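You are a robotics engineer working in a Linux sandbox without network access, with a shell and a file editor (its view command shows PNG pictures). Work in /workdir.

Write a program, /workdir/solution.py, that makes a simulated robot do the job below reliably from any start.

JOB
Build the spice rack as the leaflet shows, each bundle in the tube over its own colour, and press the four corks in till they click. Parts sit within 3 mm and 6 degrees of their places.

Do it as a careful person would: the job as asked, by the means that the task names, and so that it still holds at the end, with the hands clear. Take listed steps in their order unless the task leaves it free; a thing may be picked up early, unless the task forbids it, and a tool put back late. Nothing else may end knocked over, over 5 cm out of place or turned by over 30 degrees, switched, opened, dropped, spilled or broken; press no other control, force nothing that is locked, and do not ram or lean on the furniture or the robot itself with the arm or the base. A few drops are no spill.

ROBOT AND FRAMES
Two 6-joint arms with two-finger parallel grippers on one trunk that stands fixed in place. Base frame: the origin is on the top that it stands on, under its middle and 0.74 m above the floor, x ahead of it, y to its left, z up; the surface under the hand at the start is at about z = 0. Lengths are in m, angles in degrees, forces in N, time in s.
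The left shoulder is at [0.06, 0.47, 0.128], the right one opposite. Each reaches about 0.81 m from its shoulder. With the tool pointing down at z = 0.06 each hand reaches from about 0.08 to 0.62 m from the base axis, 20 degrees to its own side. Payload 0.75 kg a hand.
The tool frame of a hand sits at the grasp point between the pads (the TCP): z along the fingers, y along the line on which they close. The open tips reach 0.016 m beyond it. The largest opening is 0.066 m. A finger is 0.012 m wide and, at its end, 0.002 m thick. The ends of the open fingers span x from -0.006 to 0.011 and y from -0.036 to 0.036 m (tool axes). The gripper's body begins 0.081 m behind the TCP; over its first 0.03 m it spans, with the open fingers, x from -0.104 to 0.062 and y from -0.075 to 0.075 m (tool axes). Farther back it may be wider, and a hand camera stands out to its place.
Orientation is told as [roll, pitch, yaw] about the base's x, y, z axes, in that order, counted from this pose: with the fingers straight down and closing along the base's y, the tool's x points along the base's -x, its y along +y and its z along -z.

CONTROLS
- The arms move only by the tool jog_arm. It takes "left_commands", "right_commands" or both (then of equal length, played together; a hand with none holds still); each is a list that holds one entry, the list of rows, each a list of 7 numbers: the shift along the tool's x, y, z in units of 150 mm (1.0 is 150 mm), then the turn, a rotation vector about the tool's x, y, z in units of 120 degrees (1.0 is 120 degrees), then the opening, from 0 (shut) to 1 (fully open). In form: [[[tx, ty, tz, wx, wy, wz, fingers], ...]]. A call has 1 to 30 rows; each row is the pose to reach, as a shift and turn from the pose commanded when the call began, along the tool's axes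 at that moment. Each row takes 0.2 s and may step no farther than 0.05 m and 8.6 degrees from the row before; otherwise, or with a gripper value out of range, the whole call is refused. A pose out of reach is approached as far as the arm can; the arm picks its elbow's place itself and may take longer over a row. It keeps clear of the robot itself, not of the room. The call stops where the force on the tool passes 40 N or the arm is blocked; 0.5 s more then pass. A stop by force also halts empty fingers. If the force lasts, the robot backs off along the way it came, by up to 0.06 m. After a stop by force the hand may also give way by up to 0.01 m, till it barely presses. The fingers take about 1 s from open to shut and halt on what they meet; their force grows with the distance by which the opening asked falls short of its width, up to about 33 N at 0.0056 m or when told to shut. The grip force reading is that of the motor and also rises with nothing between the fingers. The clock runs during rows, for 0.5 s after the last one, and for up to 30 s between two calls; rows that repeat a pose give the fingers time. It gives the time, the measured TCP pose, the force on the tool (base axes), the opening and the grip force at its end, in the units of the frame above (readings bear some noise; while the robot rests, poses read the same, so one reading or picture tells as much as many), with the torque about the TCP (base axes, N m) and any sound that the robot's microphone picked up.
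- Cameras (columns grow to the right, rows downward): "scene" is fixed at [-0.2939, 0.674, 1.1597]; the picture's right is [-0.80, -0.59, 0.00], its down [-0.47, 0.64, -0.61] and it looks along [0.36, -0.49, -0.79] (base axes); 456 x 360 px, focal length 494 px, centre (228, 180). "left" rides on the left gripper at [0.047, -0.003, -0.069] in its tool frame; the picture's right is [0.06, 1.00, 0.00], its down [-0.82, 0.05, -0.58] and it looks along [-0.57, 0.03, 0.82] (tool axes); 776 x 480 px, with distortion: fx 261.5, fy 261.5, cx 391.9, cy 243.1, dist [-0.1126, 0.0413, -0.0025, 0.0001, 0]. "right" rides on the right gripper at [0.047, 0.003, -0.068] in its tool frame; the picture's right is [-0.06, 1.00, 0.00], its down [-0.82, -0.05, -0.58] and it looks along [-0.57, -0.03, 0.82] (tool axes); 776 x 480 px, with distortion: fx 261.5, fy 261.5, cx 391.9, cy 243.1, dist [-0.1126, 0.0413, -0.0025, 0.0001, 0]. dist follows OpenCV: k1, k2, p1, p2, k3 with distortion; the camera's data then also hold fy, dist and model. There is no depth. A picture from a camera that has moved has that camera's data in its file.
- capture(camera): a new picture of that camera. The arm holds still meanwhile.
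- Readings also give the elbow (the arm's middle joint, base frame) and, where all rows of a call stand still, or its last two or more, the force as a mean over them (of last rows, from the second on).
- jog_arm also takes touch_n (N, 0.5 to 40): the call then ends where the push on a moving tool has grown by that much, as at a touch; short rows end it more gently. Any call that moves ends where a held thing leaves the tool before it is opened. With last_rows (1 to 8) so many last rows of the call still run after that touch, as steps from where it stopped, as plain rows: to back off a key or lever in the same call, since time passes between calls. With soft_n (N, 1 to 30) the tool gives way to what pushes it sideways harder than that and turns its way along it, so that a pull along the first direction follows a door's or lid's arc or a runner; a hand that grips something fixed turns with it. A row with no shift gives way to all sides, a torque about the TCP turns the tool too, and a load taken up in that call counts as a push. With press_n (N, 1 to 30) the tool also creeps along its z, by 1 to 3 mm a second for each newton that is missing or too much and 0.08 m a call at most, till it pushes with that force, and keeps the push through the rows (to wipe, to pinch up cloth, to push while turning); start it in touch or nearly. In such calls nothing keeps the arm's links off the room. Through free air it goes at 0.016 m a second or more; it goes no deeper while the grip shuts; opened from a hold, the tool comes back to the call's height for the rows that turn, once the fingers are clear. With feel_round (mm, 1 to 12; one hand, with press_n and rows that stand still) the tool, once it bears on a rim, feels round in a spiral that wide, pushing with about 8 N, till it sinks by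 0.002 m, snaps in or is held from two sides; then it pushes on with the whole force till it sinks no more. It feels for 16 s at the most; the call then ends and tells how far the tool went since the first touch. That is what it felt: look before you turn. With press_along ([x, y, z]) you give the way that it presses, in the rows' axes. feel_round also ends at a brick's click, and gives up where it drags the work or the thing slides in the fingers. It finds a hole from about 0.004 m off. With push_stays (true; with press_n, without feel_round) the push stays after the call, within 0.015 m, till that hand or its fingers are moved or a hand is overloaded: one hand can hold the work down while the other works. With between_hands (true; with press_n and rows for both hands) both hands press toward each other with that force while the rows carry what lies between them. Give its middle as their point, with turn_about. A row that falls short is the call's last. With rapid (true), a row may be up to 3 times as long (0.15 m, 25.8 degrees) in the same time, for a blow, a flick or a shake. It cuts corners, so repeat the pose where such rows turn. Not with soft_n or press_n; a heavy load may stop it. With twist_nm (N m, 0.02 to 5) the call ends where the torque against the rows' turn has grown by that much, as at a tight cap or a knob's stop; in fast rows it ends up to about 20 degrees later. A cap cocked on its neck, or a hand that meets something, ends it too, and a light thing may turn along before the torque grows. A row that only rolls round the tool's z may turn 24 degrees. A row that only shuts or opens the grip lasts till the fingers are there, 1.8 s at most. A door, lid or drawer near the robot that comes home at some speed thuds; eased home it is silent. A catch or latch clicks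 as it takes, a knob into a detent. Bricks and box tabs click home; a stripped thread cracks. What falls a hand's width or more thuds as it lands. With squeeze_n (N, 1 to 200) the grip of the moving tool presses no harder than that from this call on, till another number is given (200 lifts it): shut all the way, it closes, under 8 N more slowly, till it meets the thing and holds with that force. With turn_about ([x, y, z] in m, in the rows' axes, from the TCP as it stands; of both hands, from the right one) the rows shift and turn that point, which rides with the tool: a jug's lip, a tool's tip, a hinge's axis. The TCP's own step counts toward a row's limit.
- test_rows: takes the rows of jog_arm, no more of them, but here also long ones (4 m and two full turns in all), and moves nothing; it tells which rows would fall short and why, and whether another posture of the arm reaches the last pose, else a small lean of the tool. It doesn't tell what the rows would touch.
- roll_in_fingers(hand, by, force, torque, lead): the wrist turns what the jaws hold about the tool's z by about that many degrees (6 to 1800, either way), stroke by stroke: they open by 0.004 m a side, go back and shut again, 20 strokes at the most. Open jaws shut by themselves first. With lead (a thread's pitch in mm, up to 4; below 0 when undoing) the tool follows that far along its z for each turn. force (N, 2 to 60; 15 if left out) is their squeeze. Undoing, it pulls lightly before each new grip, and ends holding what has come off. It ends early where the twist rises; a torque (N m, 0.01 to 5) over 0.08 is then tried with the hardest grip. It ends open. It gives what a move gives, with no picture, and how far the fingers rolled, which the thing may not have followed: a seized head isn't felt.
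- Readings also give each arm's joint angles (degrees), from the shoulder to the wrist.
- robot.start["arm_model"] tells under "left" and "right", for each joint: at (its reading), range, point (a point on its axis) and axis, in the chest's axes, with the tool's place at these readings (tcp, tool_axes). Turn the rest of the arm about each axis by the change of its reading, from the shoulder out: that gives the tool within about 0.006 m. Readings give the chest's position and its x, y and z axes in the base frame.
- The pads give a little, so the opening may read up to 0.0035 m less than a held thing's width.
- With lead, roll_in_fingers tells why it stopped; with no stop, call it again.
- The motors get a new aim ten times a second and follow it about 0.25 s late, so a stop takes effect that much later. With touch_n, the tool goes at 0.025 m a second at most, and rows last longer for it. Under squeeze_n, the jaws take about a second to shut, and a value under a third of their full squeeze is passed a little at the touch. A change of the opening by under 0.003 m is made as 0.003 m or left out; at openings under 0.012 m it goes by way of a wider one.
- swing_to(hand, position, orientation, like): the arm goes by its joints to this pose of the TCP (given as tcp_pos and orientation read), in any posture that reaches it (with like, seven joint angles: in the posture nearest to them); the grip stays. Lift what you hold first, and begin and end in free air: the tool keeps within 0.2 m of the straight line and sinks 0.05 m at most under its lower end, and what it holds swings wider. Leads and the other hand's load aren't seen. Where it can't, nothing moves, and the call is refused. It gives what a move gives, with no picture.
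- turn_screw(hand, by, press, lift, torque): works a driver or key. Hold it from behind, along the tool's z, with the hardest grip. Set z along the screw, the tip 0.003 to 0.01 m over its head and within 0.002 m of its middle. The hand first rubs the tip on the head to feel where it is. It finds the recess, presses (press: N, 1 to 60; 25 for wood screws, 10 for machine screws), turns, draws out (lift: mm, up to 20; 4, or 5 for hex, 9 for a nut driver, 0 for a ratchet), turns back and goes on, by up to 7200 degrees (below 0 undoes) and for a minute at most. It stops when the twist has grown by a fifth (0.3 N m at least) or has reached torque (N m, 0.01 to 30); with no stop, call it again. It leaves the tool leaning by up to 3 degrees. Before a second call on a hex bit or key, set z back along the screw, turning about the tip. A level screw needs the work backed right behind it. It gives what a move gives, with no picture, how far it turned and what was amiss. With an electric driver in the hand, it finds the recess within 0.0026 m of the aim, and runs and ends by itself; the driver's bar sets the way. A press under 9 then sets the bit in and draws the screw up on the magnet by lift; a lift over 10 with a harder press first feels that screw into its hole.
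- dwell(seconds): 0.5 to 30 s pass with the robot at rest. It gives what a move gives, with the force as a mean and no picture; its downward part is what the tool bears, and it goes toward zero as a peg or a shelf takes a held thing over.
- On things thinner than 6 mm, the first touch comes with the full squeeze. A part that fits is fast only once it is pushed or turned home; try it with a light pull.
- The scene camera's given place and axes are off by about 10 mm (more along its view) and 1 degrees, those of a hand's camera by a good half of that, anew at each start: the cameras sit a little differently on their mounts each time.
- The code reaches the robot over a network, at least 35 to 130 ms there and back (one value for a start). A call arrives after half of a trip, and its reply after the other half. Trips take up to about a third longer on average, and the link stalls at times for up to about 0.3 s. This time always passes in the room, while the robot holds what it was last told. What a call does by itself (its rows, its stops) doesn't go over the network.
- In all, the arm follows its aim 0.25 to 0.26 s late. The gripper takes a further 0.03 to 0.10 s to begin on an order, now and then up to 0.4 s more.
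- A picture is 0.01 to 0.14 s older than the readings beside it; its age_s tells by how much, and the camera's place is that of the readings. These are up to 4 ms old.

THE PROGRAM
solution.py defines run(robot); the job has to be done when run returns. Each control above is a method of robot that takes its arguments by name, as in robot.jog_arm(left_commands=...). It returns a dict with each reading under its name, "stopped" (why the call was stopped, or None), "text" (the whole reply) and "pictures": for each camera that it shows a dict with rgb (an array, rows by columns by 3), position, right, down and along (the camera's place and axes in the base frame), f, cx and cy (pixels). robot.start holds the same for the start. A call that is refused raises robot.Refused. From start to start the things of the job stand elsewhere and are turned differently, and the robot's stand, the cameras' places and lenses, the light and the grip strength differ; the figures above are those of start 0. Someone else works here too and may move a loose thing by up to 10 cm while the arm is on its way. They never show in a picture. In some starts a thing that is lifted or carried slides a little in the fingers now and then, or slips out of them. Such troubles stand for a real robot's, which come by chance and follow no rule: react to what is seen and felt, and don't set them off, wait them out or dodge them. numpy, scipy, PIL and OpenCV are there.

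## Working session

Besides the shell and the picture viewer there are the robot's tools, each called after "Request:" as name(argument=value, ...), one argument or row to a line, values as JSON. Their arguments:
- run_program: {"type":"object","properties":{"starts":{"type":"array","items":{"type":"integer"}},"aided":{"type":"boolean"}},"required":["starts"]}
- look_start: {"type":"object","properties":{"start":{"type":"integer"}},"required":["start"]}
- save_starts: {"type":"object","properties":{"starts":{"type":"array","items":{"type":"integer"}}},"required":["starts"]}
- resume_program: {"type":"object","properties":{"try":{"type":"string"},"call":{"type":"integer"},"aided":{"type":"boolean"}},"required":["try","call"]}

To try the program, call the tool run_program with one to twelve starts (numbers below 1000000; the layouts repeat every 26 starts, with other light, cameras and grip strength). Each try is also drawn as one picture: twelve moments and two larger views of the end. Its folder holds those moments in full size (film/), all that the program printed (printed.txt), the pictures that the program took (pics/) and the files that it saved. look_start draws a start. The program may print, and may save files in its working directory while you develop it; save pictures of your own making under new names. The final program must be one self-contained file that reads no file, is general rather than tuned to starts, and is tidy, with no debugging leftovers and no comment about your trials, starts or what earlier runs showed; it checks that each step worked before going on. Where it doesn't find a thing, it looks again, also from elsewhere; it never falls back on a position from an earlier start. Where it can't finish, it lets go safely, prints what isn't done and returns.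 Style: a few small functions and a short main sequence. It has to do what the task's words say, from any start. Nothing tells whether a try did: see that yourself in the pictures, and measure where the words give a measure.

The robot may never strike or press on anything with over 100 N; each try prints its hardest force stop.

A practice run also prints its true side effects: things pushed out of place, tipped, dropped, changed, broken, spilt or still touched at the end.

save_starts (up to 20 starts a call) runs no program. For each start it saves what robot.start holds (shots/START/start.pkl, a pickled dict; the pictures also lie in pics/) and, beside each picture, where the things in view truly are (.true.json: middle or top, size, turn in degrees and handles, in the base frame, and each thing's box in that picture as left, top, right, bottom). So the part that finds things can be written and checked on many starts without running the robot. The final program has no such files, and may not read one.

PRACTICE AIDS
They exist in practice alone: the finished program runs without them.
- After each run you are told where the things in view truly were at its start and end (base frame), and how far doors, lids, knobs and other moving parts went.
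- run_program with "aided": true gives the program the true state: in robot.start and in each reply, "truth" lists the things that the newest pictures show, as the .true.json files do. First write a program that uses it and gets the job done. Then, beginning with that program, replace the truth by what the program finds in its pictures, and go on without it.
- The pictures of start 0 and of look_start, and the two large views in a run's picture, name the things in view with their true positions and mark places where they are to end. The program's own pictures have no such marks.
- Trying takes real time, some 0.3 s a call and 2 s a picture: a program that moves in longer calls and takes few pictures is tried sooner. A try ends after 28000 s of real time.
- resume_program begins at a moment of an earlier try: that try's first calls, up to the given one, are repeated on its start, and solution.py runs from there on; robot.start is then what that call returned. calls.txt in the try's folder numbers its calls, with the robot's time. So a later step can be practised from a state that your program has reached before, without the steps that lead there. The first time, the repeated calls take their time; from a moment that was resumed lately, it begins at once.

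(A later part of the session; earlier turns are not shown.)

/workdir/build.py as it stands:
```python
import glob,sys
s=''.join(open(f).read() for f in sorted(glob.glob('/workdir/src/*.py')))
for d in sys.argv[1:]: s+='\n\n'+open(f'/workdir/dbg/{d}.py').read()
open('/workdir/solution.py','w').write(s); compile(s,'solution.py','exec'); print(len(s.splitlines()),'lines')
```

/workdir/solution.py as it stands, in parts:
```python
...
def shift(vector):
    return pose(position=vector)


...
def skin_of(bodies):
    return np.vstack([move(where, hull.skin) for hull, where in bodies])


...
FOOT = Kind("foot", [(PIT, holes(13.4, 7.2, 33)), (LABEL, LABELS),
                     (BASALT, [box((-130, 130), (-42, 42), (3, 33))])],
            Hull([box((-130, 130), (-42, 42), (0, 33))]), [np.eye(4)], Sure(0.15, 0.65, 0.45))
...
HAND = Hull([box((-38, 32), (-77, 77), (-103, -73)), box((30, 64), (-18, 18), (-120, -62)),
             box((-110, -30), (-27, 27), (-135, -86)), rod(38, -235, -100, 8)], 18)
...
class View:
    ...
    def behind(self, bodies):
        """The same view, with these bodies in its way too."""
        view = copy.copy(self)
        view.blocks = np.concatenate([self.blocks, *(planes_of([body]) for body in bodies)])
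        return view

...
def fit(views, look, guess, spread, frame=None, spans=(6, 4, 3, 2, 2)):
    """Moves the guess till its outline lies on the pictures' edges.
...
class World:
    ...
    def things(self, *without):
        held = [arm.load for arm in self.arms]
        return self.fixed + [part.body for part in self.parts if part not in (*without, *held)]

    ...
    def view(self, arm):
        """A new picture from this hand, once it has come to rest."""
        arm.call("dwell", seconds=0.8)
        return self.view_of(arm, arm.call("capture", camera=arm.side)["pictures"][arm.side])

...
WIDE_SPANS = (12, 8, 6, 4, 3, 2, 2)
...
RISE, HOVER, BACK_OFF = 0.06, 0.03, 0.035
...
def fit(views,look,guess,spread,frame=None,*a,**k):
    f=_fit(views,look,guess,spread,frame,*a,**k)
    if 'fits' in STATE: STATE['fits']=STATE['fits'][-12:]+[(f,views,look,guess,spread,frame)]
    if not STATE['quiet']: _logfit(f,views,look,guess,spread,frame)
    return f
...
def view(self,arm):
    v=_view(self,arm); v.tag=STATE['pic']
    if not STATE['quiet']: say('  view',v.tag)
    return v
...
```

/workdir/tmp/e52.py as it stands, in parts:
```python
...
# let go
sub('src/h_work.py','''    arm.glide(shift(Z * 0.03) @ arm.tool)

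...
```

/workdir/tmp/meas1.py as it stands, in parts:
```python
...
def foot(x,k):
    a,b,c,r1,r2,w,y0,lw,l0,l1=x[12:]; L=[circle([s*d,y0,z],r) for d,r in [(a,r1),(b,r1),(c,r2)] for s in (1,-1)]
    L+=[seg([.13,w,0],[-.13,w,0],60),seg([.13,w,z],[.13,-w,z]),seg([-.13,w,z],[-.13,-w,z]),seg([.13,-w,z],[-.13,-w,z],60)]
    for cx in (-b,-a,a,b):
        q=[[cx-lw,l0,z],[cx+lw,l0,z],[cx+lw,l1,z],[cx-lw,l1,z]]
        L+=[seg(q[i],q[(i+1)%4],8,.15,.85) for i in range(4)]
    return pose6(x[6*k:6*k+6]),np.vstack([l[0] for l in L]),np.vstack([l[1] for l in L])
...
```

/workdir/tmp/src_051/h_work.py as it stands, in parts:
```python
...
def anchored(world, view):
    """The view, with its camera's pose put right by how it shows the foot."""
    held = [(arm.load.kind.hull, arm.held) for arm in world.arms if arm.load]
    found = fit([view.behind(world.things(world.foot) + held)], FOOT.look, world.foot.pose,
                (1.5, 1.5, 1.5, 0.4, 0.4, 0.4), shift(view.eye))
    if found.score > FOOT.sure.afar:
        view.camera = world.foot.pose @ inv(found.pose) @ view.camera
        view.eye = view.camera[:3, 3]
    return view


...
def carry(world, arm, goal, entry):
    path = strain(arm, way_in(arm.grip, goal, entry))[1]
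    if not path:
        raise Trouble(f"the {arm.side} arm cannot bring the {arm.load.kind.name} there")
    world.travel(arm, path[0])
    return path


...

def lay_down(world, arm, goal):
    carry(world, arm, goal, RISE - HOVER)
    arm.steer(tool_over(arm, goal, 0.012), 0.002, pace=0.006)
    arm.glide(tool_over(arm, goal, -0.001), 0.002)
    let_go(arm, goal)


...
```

```bash
cd /workdir && python - <<'E'
import re
p='src/h_work.py'; s=open(p).read()
old='''    found = fit([view.behind(world.things(world.foot) + held)], FOOT.look, world.foot.pose,
                (1.5, 1.5, 1.5, 0.4, 0.4, 0.4), shift(view.eye))
'''
new='''    clear = [view.behind(world.things(world.foot) + held)]
    fits = [fit(clear, FOOT.look, world.foot.pose, (1.5, 1.5, 1.5, 0.4, 0.4, 0.4), shift(view.eye), spans)
            for spans in (WIDE_SPANS, WIDE_SPANS[2:])]
    found = max(fits, key=lambda found: found.score)
'''
assert old in s; s=s.replace(old,new)
old='''def lay_down(world, arm, goal):
    carry(world, arm, goal, RISE - HOVER)
'''
new='''def lay_down(world, arm, goal):
    """Lays the held part on the table. If it has swivelled in the fingers, the hand stops short of that."""
    goal = shift(Z * max(0.003 - skin_of([(HAND, goal @ arm.grip)])[:, 2].min(), 0)) @ goal
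    carry(world, arm, goal, RISE - HOVER)
'''
assert old in s; s=s.replace(old,new)
open(p,'w').write(s)
E
awk 'length>110{print FILENAME": "FNR}' src/*.py; python build.py log && python -c "import ast;ast.parse(open('solution.py').read())"
```

```text
1778 lines
```

Request:
run_program(
  starts=[110,100,101,102,103,104,105,106,107,108,109,111],
)

```text
start 110: the program ran to its end; ended at 1718 s after 1019 calls; force stops 0; side effects: none; picture: runs/052_start110/film.png
truly, at the start (base frame, m): basalt foot middle [0.329, -0.042, 0.017], turned -176.0 degrees; rack post middle [0.377, 0.283, 0.011], turned 0.0 degrees; rack post middle [0.213, -0.441, 0.011], turned -98.0 degrees; rack rail middle [0.195, 0.218, 0.008], turned -83.0 degrees; spice tube middle [0.265, -0.33, 0.013], turned 90.0 degrees; spice tube middle [0.302, -0.173, 0.013], turned 108.0 degrees; spice tube middle [0.221, -0.277, 0.013], turned 91.0 degrees; spice tube middle [0.458, -0.324, 0.013], turned 92.0 degrees; vanilla bundle middle [0.259, -0.371, 0.008], turned 89.0 degrees; cinnamon bundle middle [0.428, -0.246, 0.008], turned 92.0 degrees; lemongrass bundle middle [0.431, -0.282, 0.008], turned 89.0 degrees; vetiver bundle middle [0.446, -0.376, 0.008], turned 88.0 degrees; tube cork middle [0.389, -0.451, 0.013], turned 175.0 degrees; tube cork middle [0.559, -0.418, 0.013], turned 76.0 degrees; tube cork middle [0.275, 0.27, 0.013], turned 101.0 degrees; tube cork middle [0.345, 0.088, 0.013], turned 12.0 degrees
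truly, at the end (base frame, m): basalt foot middle [0.335, -0.05, 0.017], turned -172.0 degrees; rack post middle [0.226, -0.064, 0.063], turned -49.0 degrees; rack post middle [0.444, -0.034, 0.063], turned 64.0 degrees; rack rail middle [0.335, -0.049, 0.101], turned -172.0 degrees; spice tube middle [0.358, -0.046, 0.093], turned 168.0 degrees; spice tube middle [0.313, -0.052, 0.093], turned 159.0 degrees; spice tube middle [0.404, -0.04, 0.093], turned 172.0 degrees; spice tube middle [0.267, -0.059, 0.093], turned 101.0 degrees; vanilla bundle middle [0.404, -0.038, 0.085], turned -152.0 degrees; cinnamon bundle middle [0.358, -0.046, 0.085], turned 21.0 degrees; lemongrass bundle middle [0.312, -0.054, 0.085], turned 23.0 degrees; vetiver bundle middle [0.268, -0.061, 0.085], turned 55.0 degrees; tube cork middle [0.313, -0.052, 0.174], turned -171.0 degrees; tube cork middle [0.267, -0.059, 0.174], turned 163.0 degrees; tube cork middle [0.358, -0.046, 0.174], turned -90.0 degrees; tube cork middle [0.404, -0.04, 0.174], turned -58.0 degrees
Setback: the right arm falls short.
Setback: the rail is no longer where it lay.
The rack is built and all four corks have clicked.

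start 100: the program ran to its end; ended at 1503 s after 842 calls; force stops 1, the hardest at 40 N; side effects: none; picture: runs/052_start100/film.png
truly, at the start (base frame, m): basalt foot middle [0.311, -0.037, 0.017], turned -41.0 degrees; rack post middle [0.261, 0.303, 0.011], turned 0.0 degrees; rack post middle [0.232, -0.404, 0.011], turned 86.0 degrees; rack rail middle [0.204, 0.322, 0.008], turned -93.0 degrees; spice tube middle [0.265, -0.28, 0.013], turned 90.0 degrees; spice tube middle [0.265, -0.24, 0.013], turned 90.0 degrees; spice tube middle [0.251, -0.186, 0.013], turned 91.0 degrees; spice tube middle [0.448, -0.281, 0.013], turned 88.0 degrees; vanilla bundle middle [0.24, -0.353, 0.008], turned 80.0 degrees; cinnamon bundle middle [0.416, -0.192, 0.008], turned 86.0 degrees; lemongrass bundle middle [0.435, -0.23, 0.008], turned 90.0 degrees; vetiver bundle middle [0.411, -0.37, 0.008], turned 102.0 degrees; tube cork middle [0.261, -0.46, 0.013], turned 12.0 degrees; tube cork middle [0.588, -0.302, 0.013], turned -161.0 degrees; tube cork middle [0.334, 0.293, 0.013], turned -31.0 degrees; tube cork middle [0.311, 0.168, 0.013], turned 164.0 degrees
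truly, at the end (base frame, m): basalt foot middle [0.311, -0.037, 0.017], turned -41.0 degrees; rack post middle [0.228, 0.034, 0.063], turned 31.0 degrees; rack post middle [0.395, -0.109, 0.063], turned 76.0 degrees; rack rail middle [0.311, -0.037, 0.101], turned 139.0 degrees; spice tube middle [0.363, -0.082, 0.093], turned -140.0 degrees; spice tube middle [0.329, -0.052, 0.093], turned 151.0 degrees; spice tube middle [0.294, -0.022, 0.093], turned 151.0 degrees; spice tube middle [0.259, 0.008, 0.093], turned 144.0 degrees; vanilla bundle middle [0.259, 0.007, 0.085], turned -158.0 degrees; cinnamon bundle middle [0.296, -0.021, 0.085], turned -30.0 degrees; lemongrass bundle middle [0.33, -0.051, 0.085], turned 27.0 degrees; vetiver bundle middle [0.366, -0.082, 0.085], turned -118.0 degrees; tube cork middle [0.363, -0.082, 0.174], turned -111.0 degrees; tube cork middle [0.329, -0.052, 0.174], turned 179.0 degrees; tube cork middle [0.294, -0.022, 0.174], turned 150.0 degrees; tube cork middle [0.259, 0.008, 0.174], turned -97.0 degrees
The rack is built and all four corks have clicked.

start 101: the program ran to its end; ended at 1421 s after 814 calls; force stops 0; side effects: none; picture: runs/052_start101/film.png
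truly, at the start (base frame, m): basalt foot middle [0.249, 0.109, 0.017], turned 7.0 degrees; rack post middle [0.179, 0.362, 0.011], turned 6.0 degrees; rack post middle [0.25, -0.285, 0.011], turned 71.0 degrees; rack rail middle [0.188, 0.245, 0.008], turned 2.0 degrees; spice tube middle [0.219, -0.184, 0.013], turned 89.0 degrees; spice tube middle [0.215, -0.14, 0.013], turned 90.0 degrees; spice tube middle [0.185, -0.051, 0.013], turned 95.0 degrees; spice tube middle [0.408, -0.176, 0.013], turned 92.0 degrees; vanilla bundle middle [0.205, -0.23, 0.008], turned 90.0 degrees; cinnamon bundle middle [0.38, -0.054, 0.008], turned 105.0 degrees; lemongrass bundle middle [0.385, -0.13, 0.008], turned 90.0 degrees; vetiver bundle middle [0.387, -0.252, 0.008], turned 95.0 degrees; tube cork middle [0.369, -0.352, 0.013], turned -29.0 degrees; tube cork middle [0.23, 0.001, 0.013], turned 9.0 degrees; tube cork middle [0.264, 0.38, 0.013], turned -169.0 degrees; spice rack leaflet middle [0.566, 0.085, 0.133], turned -90.0 degrees
truly, at the end (base frame, m): basalt foot middle [0.249, 0.109, 0.017], turned 7.0 degrees; rack post middle [0.358, 0.124, 0.063], turned 37.0 degrees; rack post middle [0.14, 0.095, 0.063], turned 102.0 degrees; rack rail middle [0.249, 0.109, 0.101], turned 7.0 degrees; spice tube middle [0.272, 0.112, 0.093], turned 180.0 degrees; spice tube middle [0.226, 0.107, 0.093], turned -169.0 degrees; spice tube middle [0.318, 0.118, 0.093], turned -175.0 degrees; spice tube middle [0.181, 0.101, 0.093], turned -174.0 degrees; vanilla bundle middle [0.181, 0.099, 0.085], turned -143.0 degrees; cinnamon bundle middle [0.227, 0.105, 0.085], turned 39.0 degrees; lemongrass bundle middle [0.272, 0.114, 0.085], turned 16.0 degrees; vetiver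 bundle middle [0.318, 0.116, 0.085], turned -148.0 degrees; tube cork middle [0.181, 0.101, 0.174], turned -114.0 degrees; tube cork middle [0.226, 0.107, 0.174], turned 53.0 degrees; tube cork middle [0.318, 0.118, 0.174], turned 72.0 degrees; tube cork middle [0.272, 0.112, 0.174], turned -43.0 degrees
The rack is built and all four corks have clicked.

start 102: the program ran to its end; ended at 1487 s after 877 calls; force stops 1, the hardest at 40 N; side effects: none; picture: runs/052_start102/film.png
truly, at the start (base frame, m): basalt foot middle [0.356, 0.048, 0.017], turned -95.0 degrees; rack post middle [0.209, 0.254, 0.011], turned -11.0 degrees; rack post middle [0.3, -0.332, 0.011], turned -92.0 degrees; rack rail middle [0.346, 0.34, 0.008], turned -90.0 degrees; spice tube middle [0.265, -0.23, 0.013], turned 90.0 degrees; spice tube middle [0.265, -0.19, 0.013], turned 90.0 degrees; spice tube middle [0.195, -0.059, 0.013], turned 86.0 degrees; spice tube middle [0.449, -0.233, 0.013], turned 94.0 degrees; vanilla bundle middle [0.245, -0.269, 0.008], turned 90.0 degrees; cinnamon bundle middle [0.423, -0.129, 0.008], turned 81.0 degrees; lemongrass bundle middle [0.435, -0.178, 0.008], turned 88.0 degrees; vetiver bundle middle [0.418, -0.284, 0.008], turned 83.0 degrees; tube cork middle [0.296, -0.399, 0.013], turned 88.0 degrees; tube cork middle [0.564, -0.297, 0.013], turned 13.0 degrees; tube cork middle [0.428, 0.23, 0.013], turned -163.0 degrees; tube cork middle [0.271, 0.185, 0.013], turned -171.0 degrees
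truly, at the end (base frame, m): basalt foot middle [0.356, 0.048, 0.017], turned -95.0 degrees; rack post middle [0.365, 0.158, 0.063], turned 49.0 degrees; rack post middle [0.346, -0.062, 0.063], turned 50.0 degrees; rack rail middle [0.356, 0.048, 0.101], turned 85.0 degrees; spice tube middle [0.354, 0.025, 0.093], turned -145.0 degrees; spice tube middle [0.358, 0.071, 0.093], turned 113.0 degrees; spice tube middle [0.361, 0.116, 0.093], turned 79.0 degrees; spice tube middle [0.35, -0.021, 0.093], turned -176.0 degrees; vanilla bundle middle [0.362, 0.115, 0.085], turned 166.0 degrees; cinnamon bundle middle [0.359, 0.072, 0.085], turned 154.0 degrees; lemongrass bundle middle [0.355, 0.023, 0.085], turned -22.0 degrees; vetiver bundle middle [0.349, -0.02, 0.085], turned -127.0 degrees; tube cork middle [0.354, 0.025, 0.174], turned -26.0 degrees; tube cork middle [0.35, -0.021, 0.174], turned 33.0 degrees; tube cork middle [0.361, 0.116, 0.174], turned -110.0 degrees; tube cork middle [0.358, 0.071, 0.174], turned 75.0 degrees
The rack is built and all four corks have clicked.

start 103: the program ran to its end; ended at 2891 s after 1896 calls; force stops 15, the hardest at 44 N; side effects: none; picture: runs/052_start103/film.png
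truly, at the start (base frame, m): basalt foot middle [0.346, 0.041, 0.017], turned -102.0 degrees; rack post middle [0.401, 0.248, 0.011], turned 11.0 degrees; rack post middle [0.251, -0.352, 0.011], turned -109.0 degrees; rack rail middle [0.196, 0.395, 0.008], turned -92.0 degrees; spice tube middle [0.269, -0.237, 0.013], turned 91.0 degrees; spice tube middle [0.265, -0.19, 0.013], turned 90.0 degrees; spice tube middle [0.265, -0.15, 0.013], turned 90.0 degrees; spice tube middle [0.466, -0.231, 0.013], turned 87.0 degrees; vanilla bundle middle [0.234, -0.298, 0.008], turned 89.0 degrees; cinnamon bundle middle [0.431, -0.13, 0.008], turned 85.0 degrees; lemongrass bundle middle [0.434, -0.174, 0.008], turned 88.0 degrees; vetiver bundle middle [0.443, -0.309, 0.008], turned 108.0 degrees; tube cork middle [0.351, -0.405, 0.013], turned 55.0 degrees; tube cork middle [0.574, -0.314, 0.013], turned 136.0 degrees; tube cork middle [0.472, 0.088, 0.013], turned 152.0 degrees; tube cork middle [0.29, 0.322, 0.013], turned 148.0 degrees
truly, at the end (base frame, m): basalt foot middle [0.346, 0.041, 0.017], turned -102.0 degrees; rack post middle [0.368, 0.149, 0.063], turned 67.0 degrees; rack post middle [0.324, -0.067, 0.063], turned 135.0 degrees; rack rail middle [0.346, 0.041, 0.101], turned -102.0 degrees; spice tube middle [0.36, 0.109, 0.093], turned 116.0 degrees; spice tube middle [0.341, 0.019, 0.093], turned -151.0 degrees; spice tube middle [0.332, -0.026, 0.093], turned -121.0 degrees; spice tube middle [0.35, 0.064, 0.093], turned 64.0 degrees; vanilla bundle middle [0.361, 0.109, 0.085], turned 120.0 degrees; cinnamon bundle middle [0.35, 0.066, 0.085], turned 98.0 degrees; lemongrass bundle middle [0.342, 0.017, 0.085], turned -154.0 degrees;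 vetiver bundle middle [0.331, -0.028, 0.085], turned -141.0 degrees; tube cork middle [0.508, 0.016, 0.013], turned -102.0 degrees; tube cork middle [0.331, -0.026, 0.175], turned 53.0 degrees; tube cork middle [0.35, 0.064, 0.175], turned -51.0 degrees; tube cork middle [0.36, 0.109, 0.174], turned -7.0 degrees
Setback: the cork may have missed its seat.
The cork is not on the table, so it is taken to be in its seat.
Setback: a cork does not click.
The cork is not on the table, so it is taken to be in its seat.
Setback: a cork does not click.
The cork is not on the table, so it is taken to be in its seat.
Setback: a cork does not click.
The cork is not on the table, so it is taken to be in its seat.
Setback: a cork does not click.
The cork is not on the table, so it is taken to be in its seat.
Setback: a cork does not click.
The cork is not on the table, so it is taken to be in its seat.
Setback: a cork does not click.
Setback: the cork is no longer where it lay.
Setback: no cork can be taken.
Setback: no cork can be taken.
Setback: the cork is no longer where it lay.
Setback: no cork can be taken.
Setback: no cork can be taken.
Not done: the rack still lacks cork, a cork's click, a cork's click.

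start 104: the program ran to its end; ended at 1614 s after 893 calls; force stops 0; side effects: none; picture: runs/052_start104/film.png
truly, at the start (base frame, m): basalt foot middle [0.407, 0.076, 0.017], turned 79.0 degrees; rack post middle [0.327, 0.371, 0.011], turned -18.0 degrees; rack post middle [0.325, -0.321, 0.011], turned -96.0 degrees; rack rail middle [0.2, 0.365, 0.008], turned -92.0 degrees; spice tube middle [0.266, -0.236, 0.013], turned 94.0 degrees; spice tube middle [0.265, -0.19, 0.013], turned 90.0 degrees; spice tube middle [0.261, -0.14, 0.013], turned 91.0 degrees; spice tube middle [0.447, -0.226, 0.013], turned 91.0 degrees; vanilla bundle middle [0.255, -0.28, 0.008], turned 90.0 degrees; cinnamon bundle middle [0.432, -0.095, 0.008], turned 100.0 degrees; lemongrass bundle middle [0.431, -0.179, 0.008], turned 95.0 degrees; vetiver bundle middle [0.415, -0.28, 0.008], turned 90.0 degrees; tube cork middle [0.288, -0.423, 0.013], turned 30.0 degrees; tube cork middle [0.573, -0.315, 0.013], turned 51.0 degrees; tube cork middle [0.299, 0.254, 0.013], turned -159.0 degrees; tube cork middle [0.281, -0.047, 0.013], turned -81.0 degrees
truly, at the end (base frame, m): basalt foot middle [0.407, 0.076, 0.017], turned 79.0 degrees; rack post middle [0.427, 0.184, 0.063], turned 23.0 degrees; rack post middle [0.387, -0.032, 0.063], turned 136.0 degrees; rack rail middle [0.407, 0.076, 0.101], turned 80.0 degrees; spice tube middle [0.403, 0.053, 0.093], turned 163.0 degrees; spice tube middle [0.411, 0.098, 0.093], turned 131.0 degrees; spice tube middle [0.395, 0.008, 0.093], turned 173.0 degrees; spice tube middle [0.419, 0.143, 0.093], turned 128.0 degrees; vanilla bundle middle [0.396, 0.009, 0.085], turned -174.0 degrees;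 cinnamon bundle middle [0.404, 0.054, 0.085], turned -35.0 degrees; lemongrass bundle middle [0.413, 0.098, 0.085], turned -57.0 degrees; vetiver bundle middle [0.417, 0.143, 0.085], turned 133.0 degrees; tube cork middle [0.395, 0.008, 0.174], turned -149.0 degrees; tube cork middle [0.403, 0.053, 0.174], turned 28.0 degrees; tube cork middle [0.419, 0.144, 0.174], turned 172.0 degrees; tube cork middle [0.411, 0.098, 0.174], turned -139.0 degrees
The rack is built and all four corks have clicked.

start 105: the program ran to its end; ended at 1604 s after 981 calls; force stops 1, the hardest at 40 N; side effects: none; picture: runs/052_start105/film.png
truly, at the start (base frame, m): basalt foot middle [0.295, -0.025, 0.017], turned 73.0 degrees; rack post middle [0.248, 0.225, 0.011], turned 6.0 degrees; rack post middle [0.184, -0.368, 0.011], turned -99.0 degrees; rack rail middle [0.144, 0.151, 0.008], turned -81.0 degrees; spice tube middle [0.207, -0.291, 0.013], turned 88.0 degrees; spice tube middle [0.215, -0.24, 0.013], turned 90.0 degrees; spice tube middle [0.215, -0.2, 0.013], turned 90.0 degrees; spice tube middle [0.41, -0.282, 0.013], turned 87.0 degrees; vanilla bundle middle [0.205, -0.33, 0.008], turned 90.0 degrees; cinnamon bundle middle [0.383, -0.189, 0.008], turned 90.0 degrees; lemongrass bundle middle [0.385, -0.23, 0.008], turned 90.0 degrees; vetiver bundle middle [0.414, -0.355, 0.008], turned 61.0 degrees; tube cork middle [0.169, -0.129, 0.013], turned 134.0 degrees; tube cork middle [0.528, -0.322, 0.013], turned 121.0 degrees; tube cork middle [0.188, 0.325, 0.013], turned -144.0 degrees; tube cork middle [0.353, 0.174, 0.013], turned 1.0 degrees
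truly, at the end (base frame, m): basalt foot middle [0.295, -0.025, 0.017], turned 73.0 degrees; rack post middle [0.327, 0.08, 0.063], turned 16.0 degrees; rack post middle [0.262, -0.13, 0.063], turned 157.0 degrees; rack rail middle [0.295, -0.025, 0.101], turned 73.0 degrees; spice tube middle [0.315, 0.041, 0.093], turned -140.0 degrees; spice tube middle [0.301, -0.003, 0.093], turned -149.0 degrees; spice tube middle [0.274, -0.091, 0.093], turned -125.0 degrees; spice tube middle [0.288, -0.047, 0.093], turned 71.0 degrees; vanilla bundle middle [0.275, -0.091, 0.085], turned -140.0 degrees; cinnamon bundle middle [0.288, -0.049, 0.085], turned -146.0 degrees; lemongrass bundle middle [0.303, -0.003, 0.085], turned -132.0 degrees; vetiver bundle middle [0.315, 0.043, 0.085], turned -150.0 degrees; tube cork middle [0.288, -0.047, 0.174], turned -113.0 degrees; tube cork middle [0.274, -0.091, 0.174], turned -113.0 degrees; tube cork middle [0.301, -0.003, 0.174], turned -11.0 degrees; tube cork middle [0.315, 0.041, 0.174], turned 102.0 degrees
Setback: the cork cannot be made out in the fingers.
The rack is built and all four corks have clicked.

start 106: the program ran to its end; ended at 1737 s after 1026 calls; force stops 0; side effects: none; picture: runs/052_start106/film.png
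truly, at the start (base frame, m): basalt foot middle [0.346, 0.011, 0.017], turned -171.0 degrees; rack post middle [0.291, 0.361, 0.011], turned -1.0 degrees; rack post middle [0.22, -0.279, 0.011], turned 88.0 degrees; rack rail middle [0.196, 0.401, 0.008], turned -89.0 degrees; spice tube middle [0.241, -0.186, 0.013], turned 93.0 degrees; spice tube middle [0.265, -0.14, 0.013], turned 90.0 degrees; spice tube middle [0.253, -0.093, 0.013], turned 89.0 degrees; spice tube middle [0.441, -0.171, 0.013], turned 89.0 degrees; vanilla bundle middle [0.256, -0.234, 0.008], turned 88.0 degrees; cinnamon bundle middle [0.426, -0.089, 0.008], turned 89.0 degrees; lemongrass bundle middle [0.435, -0.13, 0.008], turned 90.0 degrees; vetiver bundle middle [0.421, -0.219, 0.008], turned 89.0 degrees; tube cork middle [0.301, -0.429, 0.013], turned -52.0 degrees; tube cork middle [0.556, -0.215, 0.013], turned -65.0 degrees; tube cork middle [0.214, 0.185, 0.013], turned -19.0 degrees; tube cork middle [0.402, 0.422, 0.013], turned 101.0 degrees
truly, at the end (base frame, m): basalt foot middle [0.346, 0.011, 0.017], turned -171.0 degrees; rack post middle [0.237, -0.006, 0.063], turned 20.0 degrees; rack post middle [0.455, 0.028, 0.063], turned 85.0 degrees; rack rail middle [0.346, 0.011, 0.101], turned -171.0 degrees; spice tube middle [0.414, 0.022, 0.093], turned 179.0 degrees; spice tube middle [0.369, 0.014, 0.093], turned 178.0 degrees; spice tube middle [0.278, 0.0, 0.093], turned 57.0 degrees; spice tube middle [0.324, 0.007, 0.093], turned -179.0 degrees; vanilla bundle middle [0.414, 0.021, 0.085], turned 10.0 degrees; cinnamon bundle middle [0.367, 0.016, 0.085], turned 164.0 degrees; lemongrass bundle middle [0.325, 0.009, 0.085], turned 17.0 degrees; vetiver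 bundle middle [0.276, 0.001, 0.085], turned -163.0 degrees; tube cork middle [0.324, 0.007, 0.174], turned 129.0 degrees; tube cork middle [0.369, 0.014, 0.174], turned -68.0 degrees; tube cork middle [0.278, 0.0, 0.174], turned 108.0 degrees; tube cork middle [0.414, 0.022, 0.174], turned -88.0 degrees
Setback: the cork may have missed its seat.
Setback: the cork is no longer where it lay.
Setback: the cork is no longer where it lay.
The rack is built and all four corks have clicked.

start 107: the program ran to its end; ended at 1567 s after 908 calls; force stops 0; side effects: none; picture: runs/052_start107/film.png
truly, at the start (base frame, m): basalt foot middle [0.31, 0.018, 0.017], turned -108.0 degrees; rack post middle [0.298, 0.305, 0.011], turned 0.0 degrees; rack post middle [0.275, -0.362, 0.011], turned -91.0 degrees; rack rail middle [0.208, 0.329, 0.008], turned -93.0 degrees; spice tube middle [0.265, -0.28, 0.013], turned 90.0 degrees; spice tube middle [0.265, -0.24, 0.013], turned 90.0 degrees; spice tube middle [0.201, -0.174, 0.013], turned 83.0 degrees; spice tube middle [0.469, -0.279, 0.013], turned 98.0 degrees; vanilla bundle middle [0.25, -0.325, 0.008], turned 88.0 degrees; cinnamon bundle middle [0.421, -0.173, 0.008], turned 102.0 degrees; lemongrass bundle middle [0.435, -0.23, 0.008], turned 90.0 degrees; vetiver bundle middle [0.418, -0.334, 0.008], turned 84.0 degrees; tube cork middle [0.396, -0.433, 0.013], turned 91.0 degrees; tube cork middle [0.543, -0.347, 0.013], turned 114.0 degrees; tube cork middle [0.381, 0.214, 0.013], turned 44.0 degrees; tube cork middle [0.448, -0.078, 0.013], turned 174.0 degrees
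truly, at the end (base frame, m): basalt foot middle [0.31, 0.018, 0.017], turned -108.0 degrees; rack post middle [0.345, 0.123, 0.063], turned 36.0 degrees; rack post middle [0.276, -0.086, 0.063], turned 161.0 degrees; rack rail middle [0.31, 0.019, 0.101], turned 72.0 degrees; spice tube middle [0.318, 0.04, 0.093], turned -141.0 degrees; spice tube middle [0.332, 0.084, 0.093], turned -156.0 degrees; spice tube middle [0.289, -0.047, 0.093], turned -127.0 degrees; spice tube middle [0.304, -0.004, 0.093], turned 59.0 degrees; vanilla bundle middle [0.332, 0.082, 0.085], turned 176.0 degrees; cinnamon bundle middle [0.318, 0.04, 0.085], turned -133.0 degrees; lemongrass bundle middle [0.304, -0.006, 0.085], turned 42.0 degrees; vetiver bundle middle [0.288, -0.047, 0.085], turned 112.0 degrees; tube cork middle [0.289, -0.047, 0.174], turned 121.0 degrees; tube cork middle [0.304, -0.004, 0.174], turned -156.0 degrees; tube cork middle [0.332, 0.084, 0.174], turned 92.0 degrees; tube cork middle [0.318, 0.04, 0.174], turned -136.0 degrees
Setback: the vetiver bundle is not in the fingers.
The rack is built and all four corks have clicked.

start 108: the program ran to its end; ended at 1597 s after 900 calls; force stops 0; side effects: none; picture: runs/052_start108/film.png
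truly, at the start (base frame, m): basalt foot middle [0.351, -0.033, 0.017], turned -159.0 degrees; rack post middle [0.265, 0.253, 0.011], turned -29.0 degrees; rack post middle [0.229, -0.43, 0.011], turned 86.0 degrees; rack rail middle [0.317, 0.122, 0.008], turned -176.0 degrees; spice tube middle [0.259, -0.335, 0.013], turned 88.0 degrees; spice tube middle [0.265, -0.29, 0.013], turned 90.0 degrees; spice tube middle [0.353, -0.191, 0.013], turned 91.0 degrees; spice tube middle [0.445, -0.33, 0.013], turned 90.0 degrees; vanilla bundle middle [0.221, -0.383, 0.008], turned 89.0 degrees; cinnamon bundle middle [0.435, -0.24, 0.008], turned 90.0 degrees; lemongrass bundle middle [0.429, -0.274, 0.008], turned 90.0 degrees; vetiver bundle middle [0.451, -0.39, 0.008], turned 101.0 degrees; tube cork middle [0.38, -0.508, 0.013], turned -136.0 degrees; tube cork middle [0.589, -0.42, 0.013], turned 157.0 degrees; tube cork middle [0.221, -0.222, 0.013], turned 75.0 degrees; tube cork middle [0.297, 0.369, 0.013], turned 149.0 degrees
truly, at the end (base frame, m): basalt foot middle [0.351, -0.033, 0.017], turned -159.0 degrees; rack post middle [0.453, 0.007, 0.063], turned 9.0 degrees; rack post middle [0.248, -0.072, 0.063], turned 54.0 degrees; rack rail middle [0.35, -0.033, 0.101], turned -159.0 degrees; spice tube middle [0.329, -0.041, 0.093], turned -178.0 degrees; spice tube middle [0.372, -0.024, 0.093], turned -175.0 degrees; spice tube middle [0.415, -0.007, 0.093], turned -162.0 degrees; spice tube middle [0.286, -0.057, 0.093], turned 169.0 degrees; vanilla bundle middle [0.417, -0.006, 0.085], turned 144.0 degrees; cinnamon bundle middle [0.371, -0.026, 0.085], turned 36.0 degrees; lemongrass bundle middle [0.327, -0.041, 0.085], turned -10.0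 degrees; vetiver bundle middle [0.287, -0.057, 0.085], turned 36.0 degrees; tube cork middle [0.329, -0.041, 0.174], turned 92.0 degrees; tube cork middle [0.286, -0.057, 0.174], turned -125.0 degrees; tube cork middle [0.372, -0.024, 0.174], turned -116.0 degrees; tube cork middle [0.415, -0.007, 0.174], turned -100.0 degrees
The rack is built and all four corks have clicked.

start 109: the program ran to its end; ended at 1594 s after 916 calls; force stops 0; side effects: none; picture: runs/052_start109/film.png
truly, at the start (base frame, m): basalt foot middle [0.298, -0.024, 0.017], turned -90.0 degrees; rack post middle [0.222, 0.263, 0.011], turned 19.0 degrees; rack post middle [0.231, -0.408, 0.011], turned -127.0 degrees; rack rail middle [0.328, 0.302, 0.008], turned 78.0 degrees; spice tube middle [0.215, -0.28, 0.013], turned 90.0 degrees; spice tube middle [0.215, -0.24, 0.013], turned 90.0 degrees; spice tube middle [0.2, -0.191, 0.013], turned 92.0 degrees; spice tube middle [0.395, -0.28, 0.013], turned 90.0 degrees; vanilla bundle middle [0.194, -0.326, 0.008], turned 82.0 degrees; cinnamon bundle middle [0.378, -0.2, 0.008], turned 91.0 degrees; lemongrass bundle middle [0.385, -0.236, 0.008], turned 88.0 degrees; vetiver bundle middle [0.384, -0.334, 0.008], turned 85.0 degrees; tube cork middle [0.32, -0.427, 0.013], turned 164.0 degrees; tube cork middle [0.49, -0.339, 0.013], turned 28.0 degrees; tube cork middle [0.404, 0.051, 0.013], turned 105.0 degrees; tube cork middle [0.213, 0.012, 0.013], turned -54.0 degrees
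truly, at the end (base frame, m): basalt foot middle [0.298, -0.024, 0.017], turned -90.0 degrees; rack post middle [0.297, 0.087, 0.063], turned 42.0 degrees; rack post middle [0.299, -0.134, 0.063], turned 144.0 degrees; rack rail middle [0.298, -0.024, 0.101], turned -89.0 degrees; spice tube middle [0.298, 0.0, 0.093], turned 123.0 degrees; spice tube middle [0.299, -0.047, 0.093], turned -123.0 degrees; spice tube middle [0.299, -0.092, 0.093], turned -175.0 degrees; spice tube middle [0.298, 0.046, 0.093], turned 122.0 degrees; vanilla bundle middle [0.298, 0.044, 0.085], turned -149.0 degrees; cinnamon bundle middle [0.297, -0.001, 0.085], turned -166.0 degrees; lemongrass bundle middle [0.299, -0.047, 0.085], turned -114.0 degrees; vetiver bundle middle [0.3, -0.094, 0.085], turned 74.0 degrees; tube cork middle [0.299, -0.092, 0.174], turned 47.0 degrees; tube cork middle [0.299, -0.047, 0.174], turned 43.0 degrees; tube cork middle [0.298, 0.0, 0.174], turned -11.0 degrees; tube cork middle [0.298, 0.046, 0.174], turned 38.0 degrees
Setback: the cork is no longer where it lay.
The rack is built and all four corks have clicked.

start 111: the program ran to its end; ended at 1606 s after 909 calls; force stops 1, the hardest at 40 N; side effects: none; picture: runs/052_start111/film.png
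truly, at the start (base frame, m): basalt foot middle [0.302, 0.034, 0.017], turned 23.0 degrees; rack post middle [0.339, 0.345, 0.011], turned 2.0 degrees; rack post middle [0.317, -0.335, 0.011], turned 105.0 degrees; rack rail middle [0.195, 0.383, 0.008], turned -90.0 degrees; spice tube middle [0.264, -0.237, 0.013], turned 90.0 degrees; spice tube middle [0.265, -0.19, 0.013], turned 90.0 degrees; spice tube middle [0.238, -0.12, 0.013], turned 91.0 degrees; spice tube middle [0.442, -0.237, 0.013], turned 95.0 degrees; vanilla bundle middle [0.263, -0.279, 0.008], turned 90.0 degrees; cinnamon bundle middle [0.432, -0.124, 0.008], turned 85.0 degrees; lemongrass bundle middle [0.435, -0.18, 0.008], turned 90.0 degrees; vetiver bundle middle [0.465, -0.297, 0.008], turned 98.0 degrees; tube cork middle [0.323, -0.481, 0.013], turned 144.0 degrees; tube cork middle [0.584, -0.283, 0.013], turned 110.0 degrees; tube cork middle [0.414, 0.224, 0.013], turned -114.0 degrees; tube cork middle [0.254, 0.249, 0.013], turned 154.0 degrees
truly, at the end (base frame, m): basalt foot middle [0.302, 0.034, 0.017], turned 23.0 degrees; rack post middle [0.404, 0.078, 0.063], turned 34.0 degrees; rack post middle [0.201, -0.009, 0.063], turned 167.0 degrees; rack rail middle [0.302, 0.034, 0.101], turned 23.0 degrees; spice tube middle [0.324, 0.044, 0.093], turned -170.0 degrees; spice tube middle [0.282, 0.026, 0.093], turned -169.0 degrees; spice tube middle [0.366, 0.061, 0.093], turned -112.0 degrees; spice tube middle [0.239, 0.008, 0.093], turned -175.0 degrees; vanilla bundle middle [0.242, 0.007, 0.085], turned -123.0 degrees; cinnamon bundle middle [0.281, 0.024, 0.085], turned 46.0 degrees; lemongrass bundle middle [0.323, 0.042, 0.085], turned 20.0 degrees; vetiver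 bundle middle [0.367, 0.061, 0.085], turned 18.0 degrees; tube cork middle [0.239, 0.008, 0.174], turned 20.0 degrees; tube cork middle [0.324, 0.044, 0.174], turned 99.0 degrees; tube cork middle [0.282, 0.026, 0.174], turned -49.0 degrees; tube cork middle [0.366, 0.061, 0.174], turned -98.0 degrees
Setback: the tube is not in the fingers.
The rack is built and all four corks have clicked.
```

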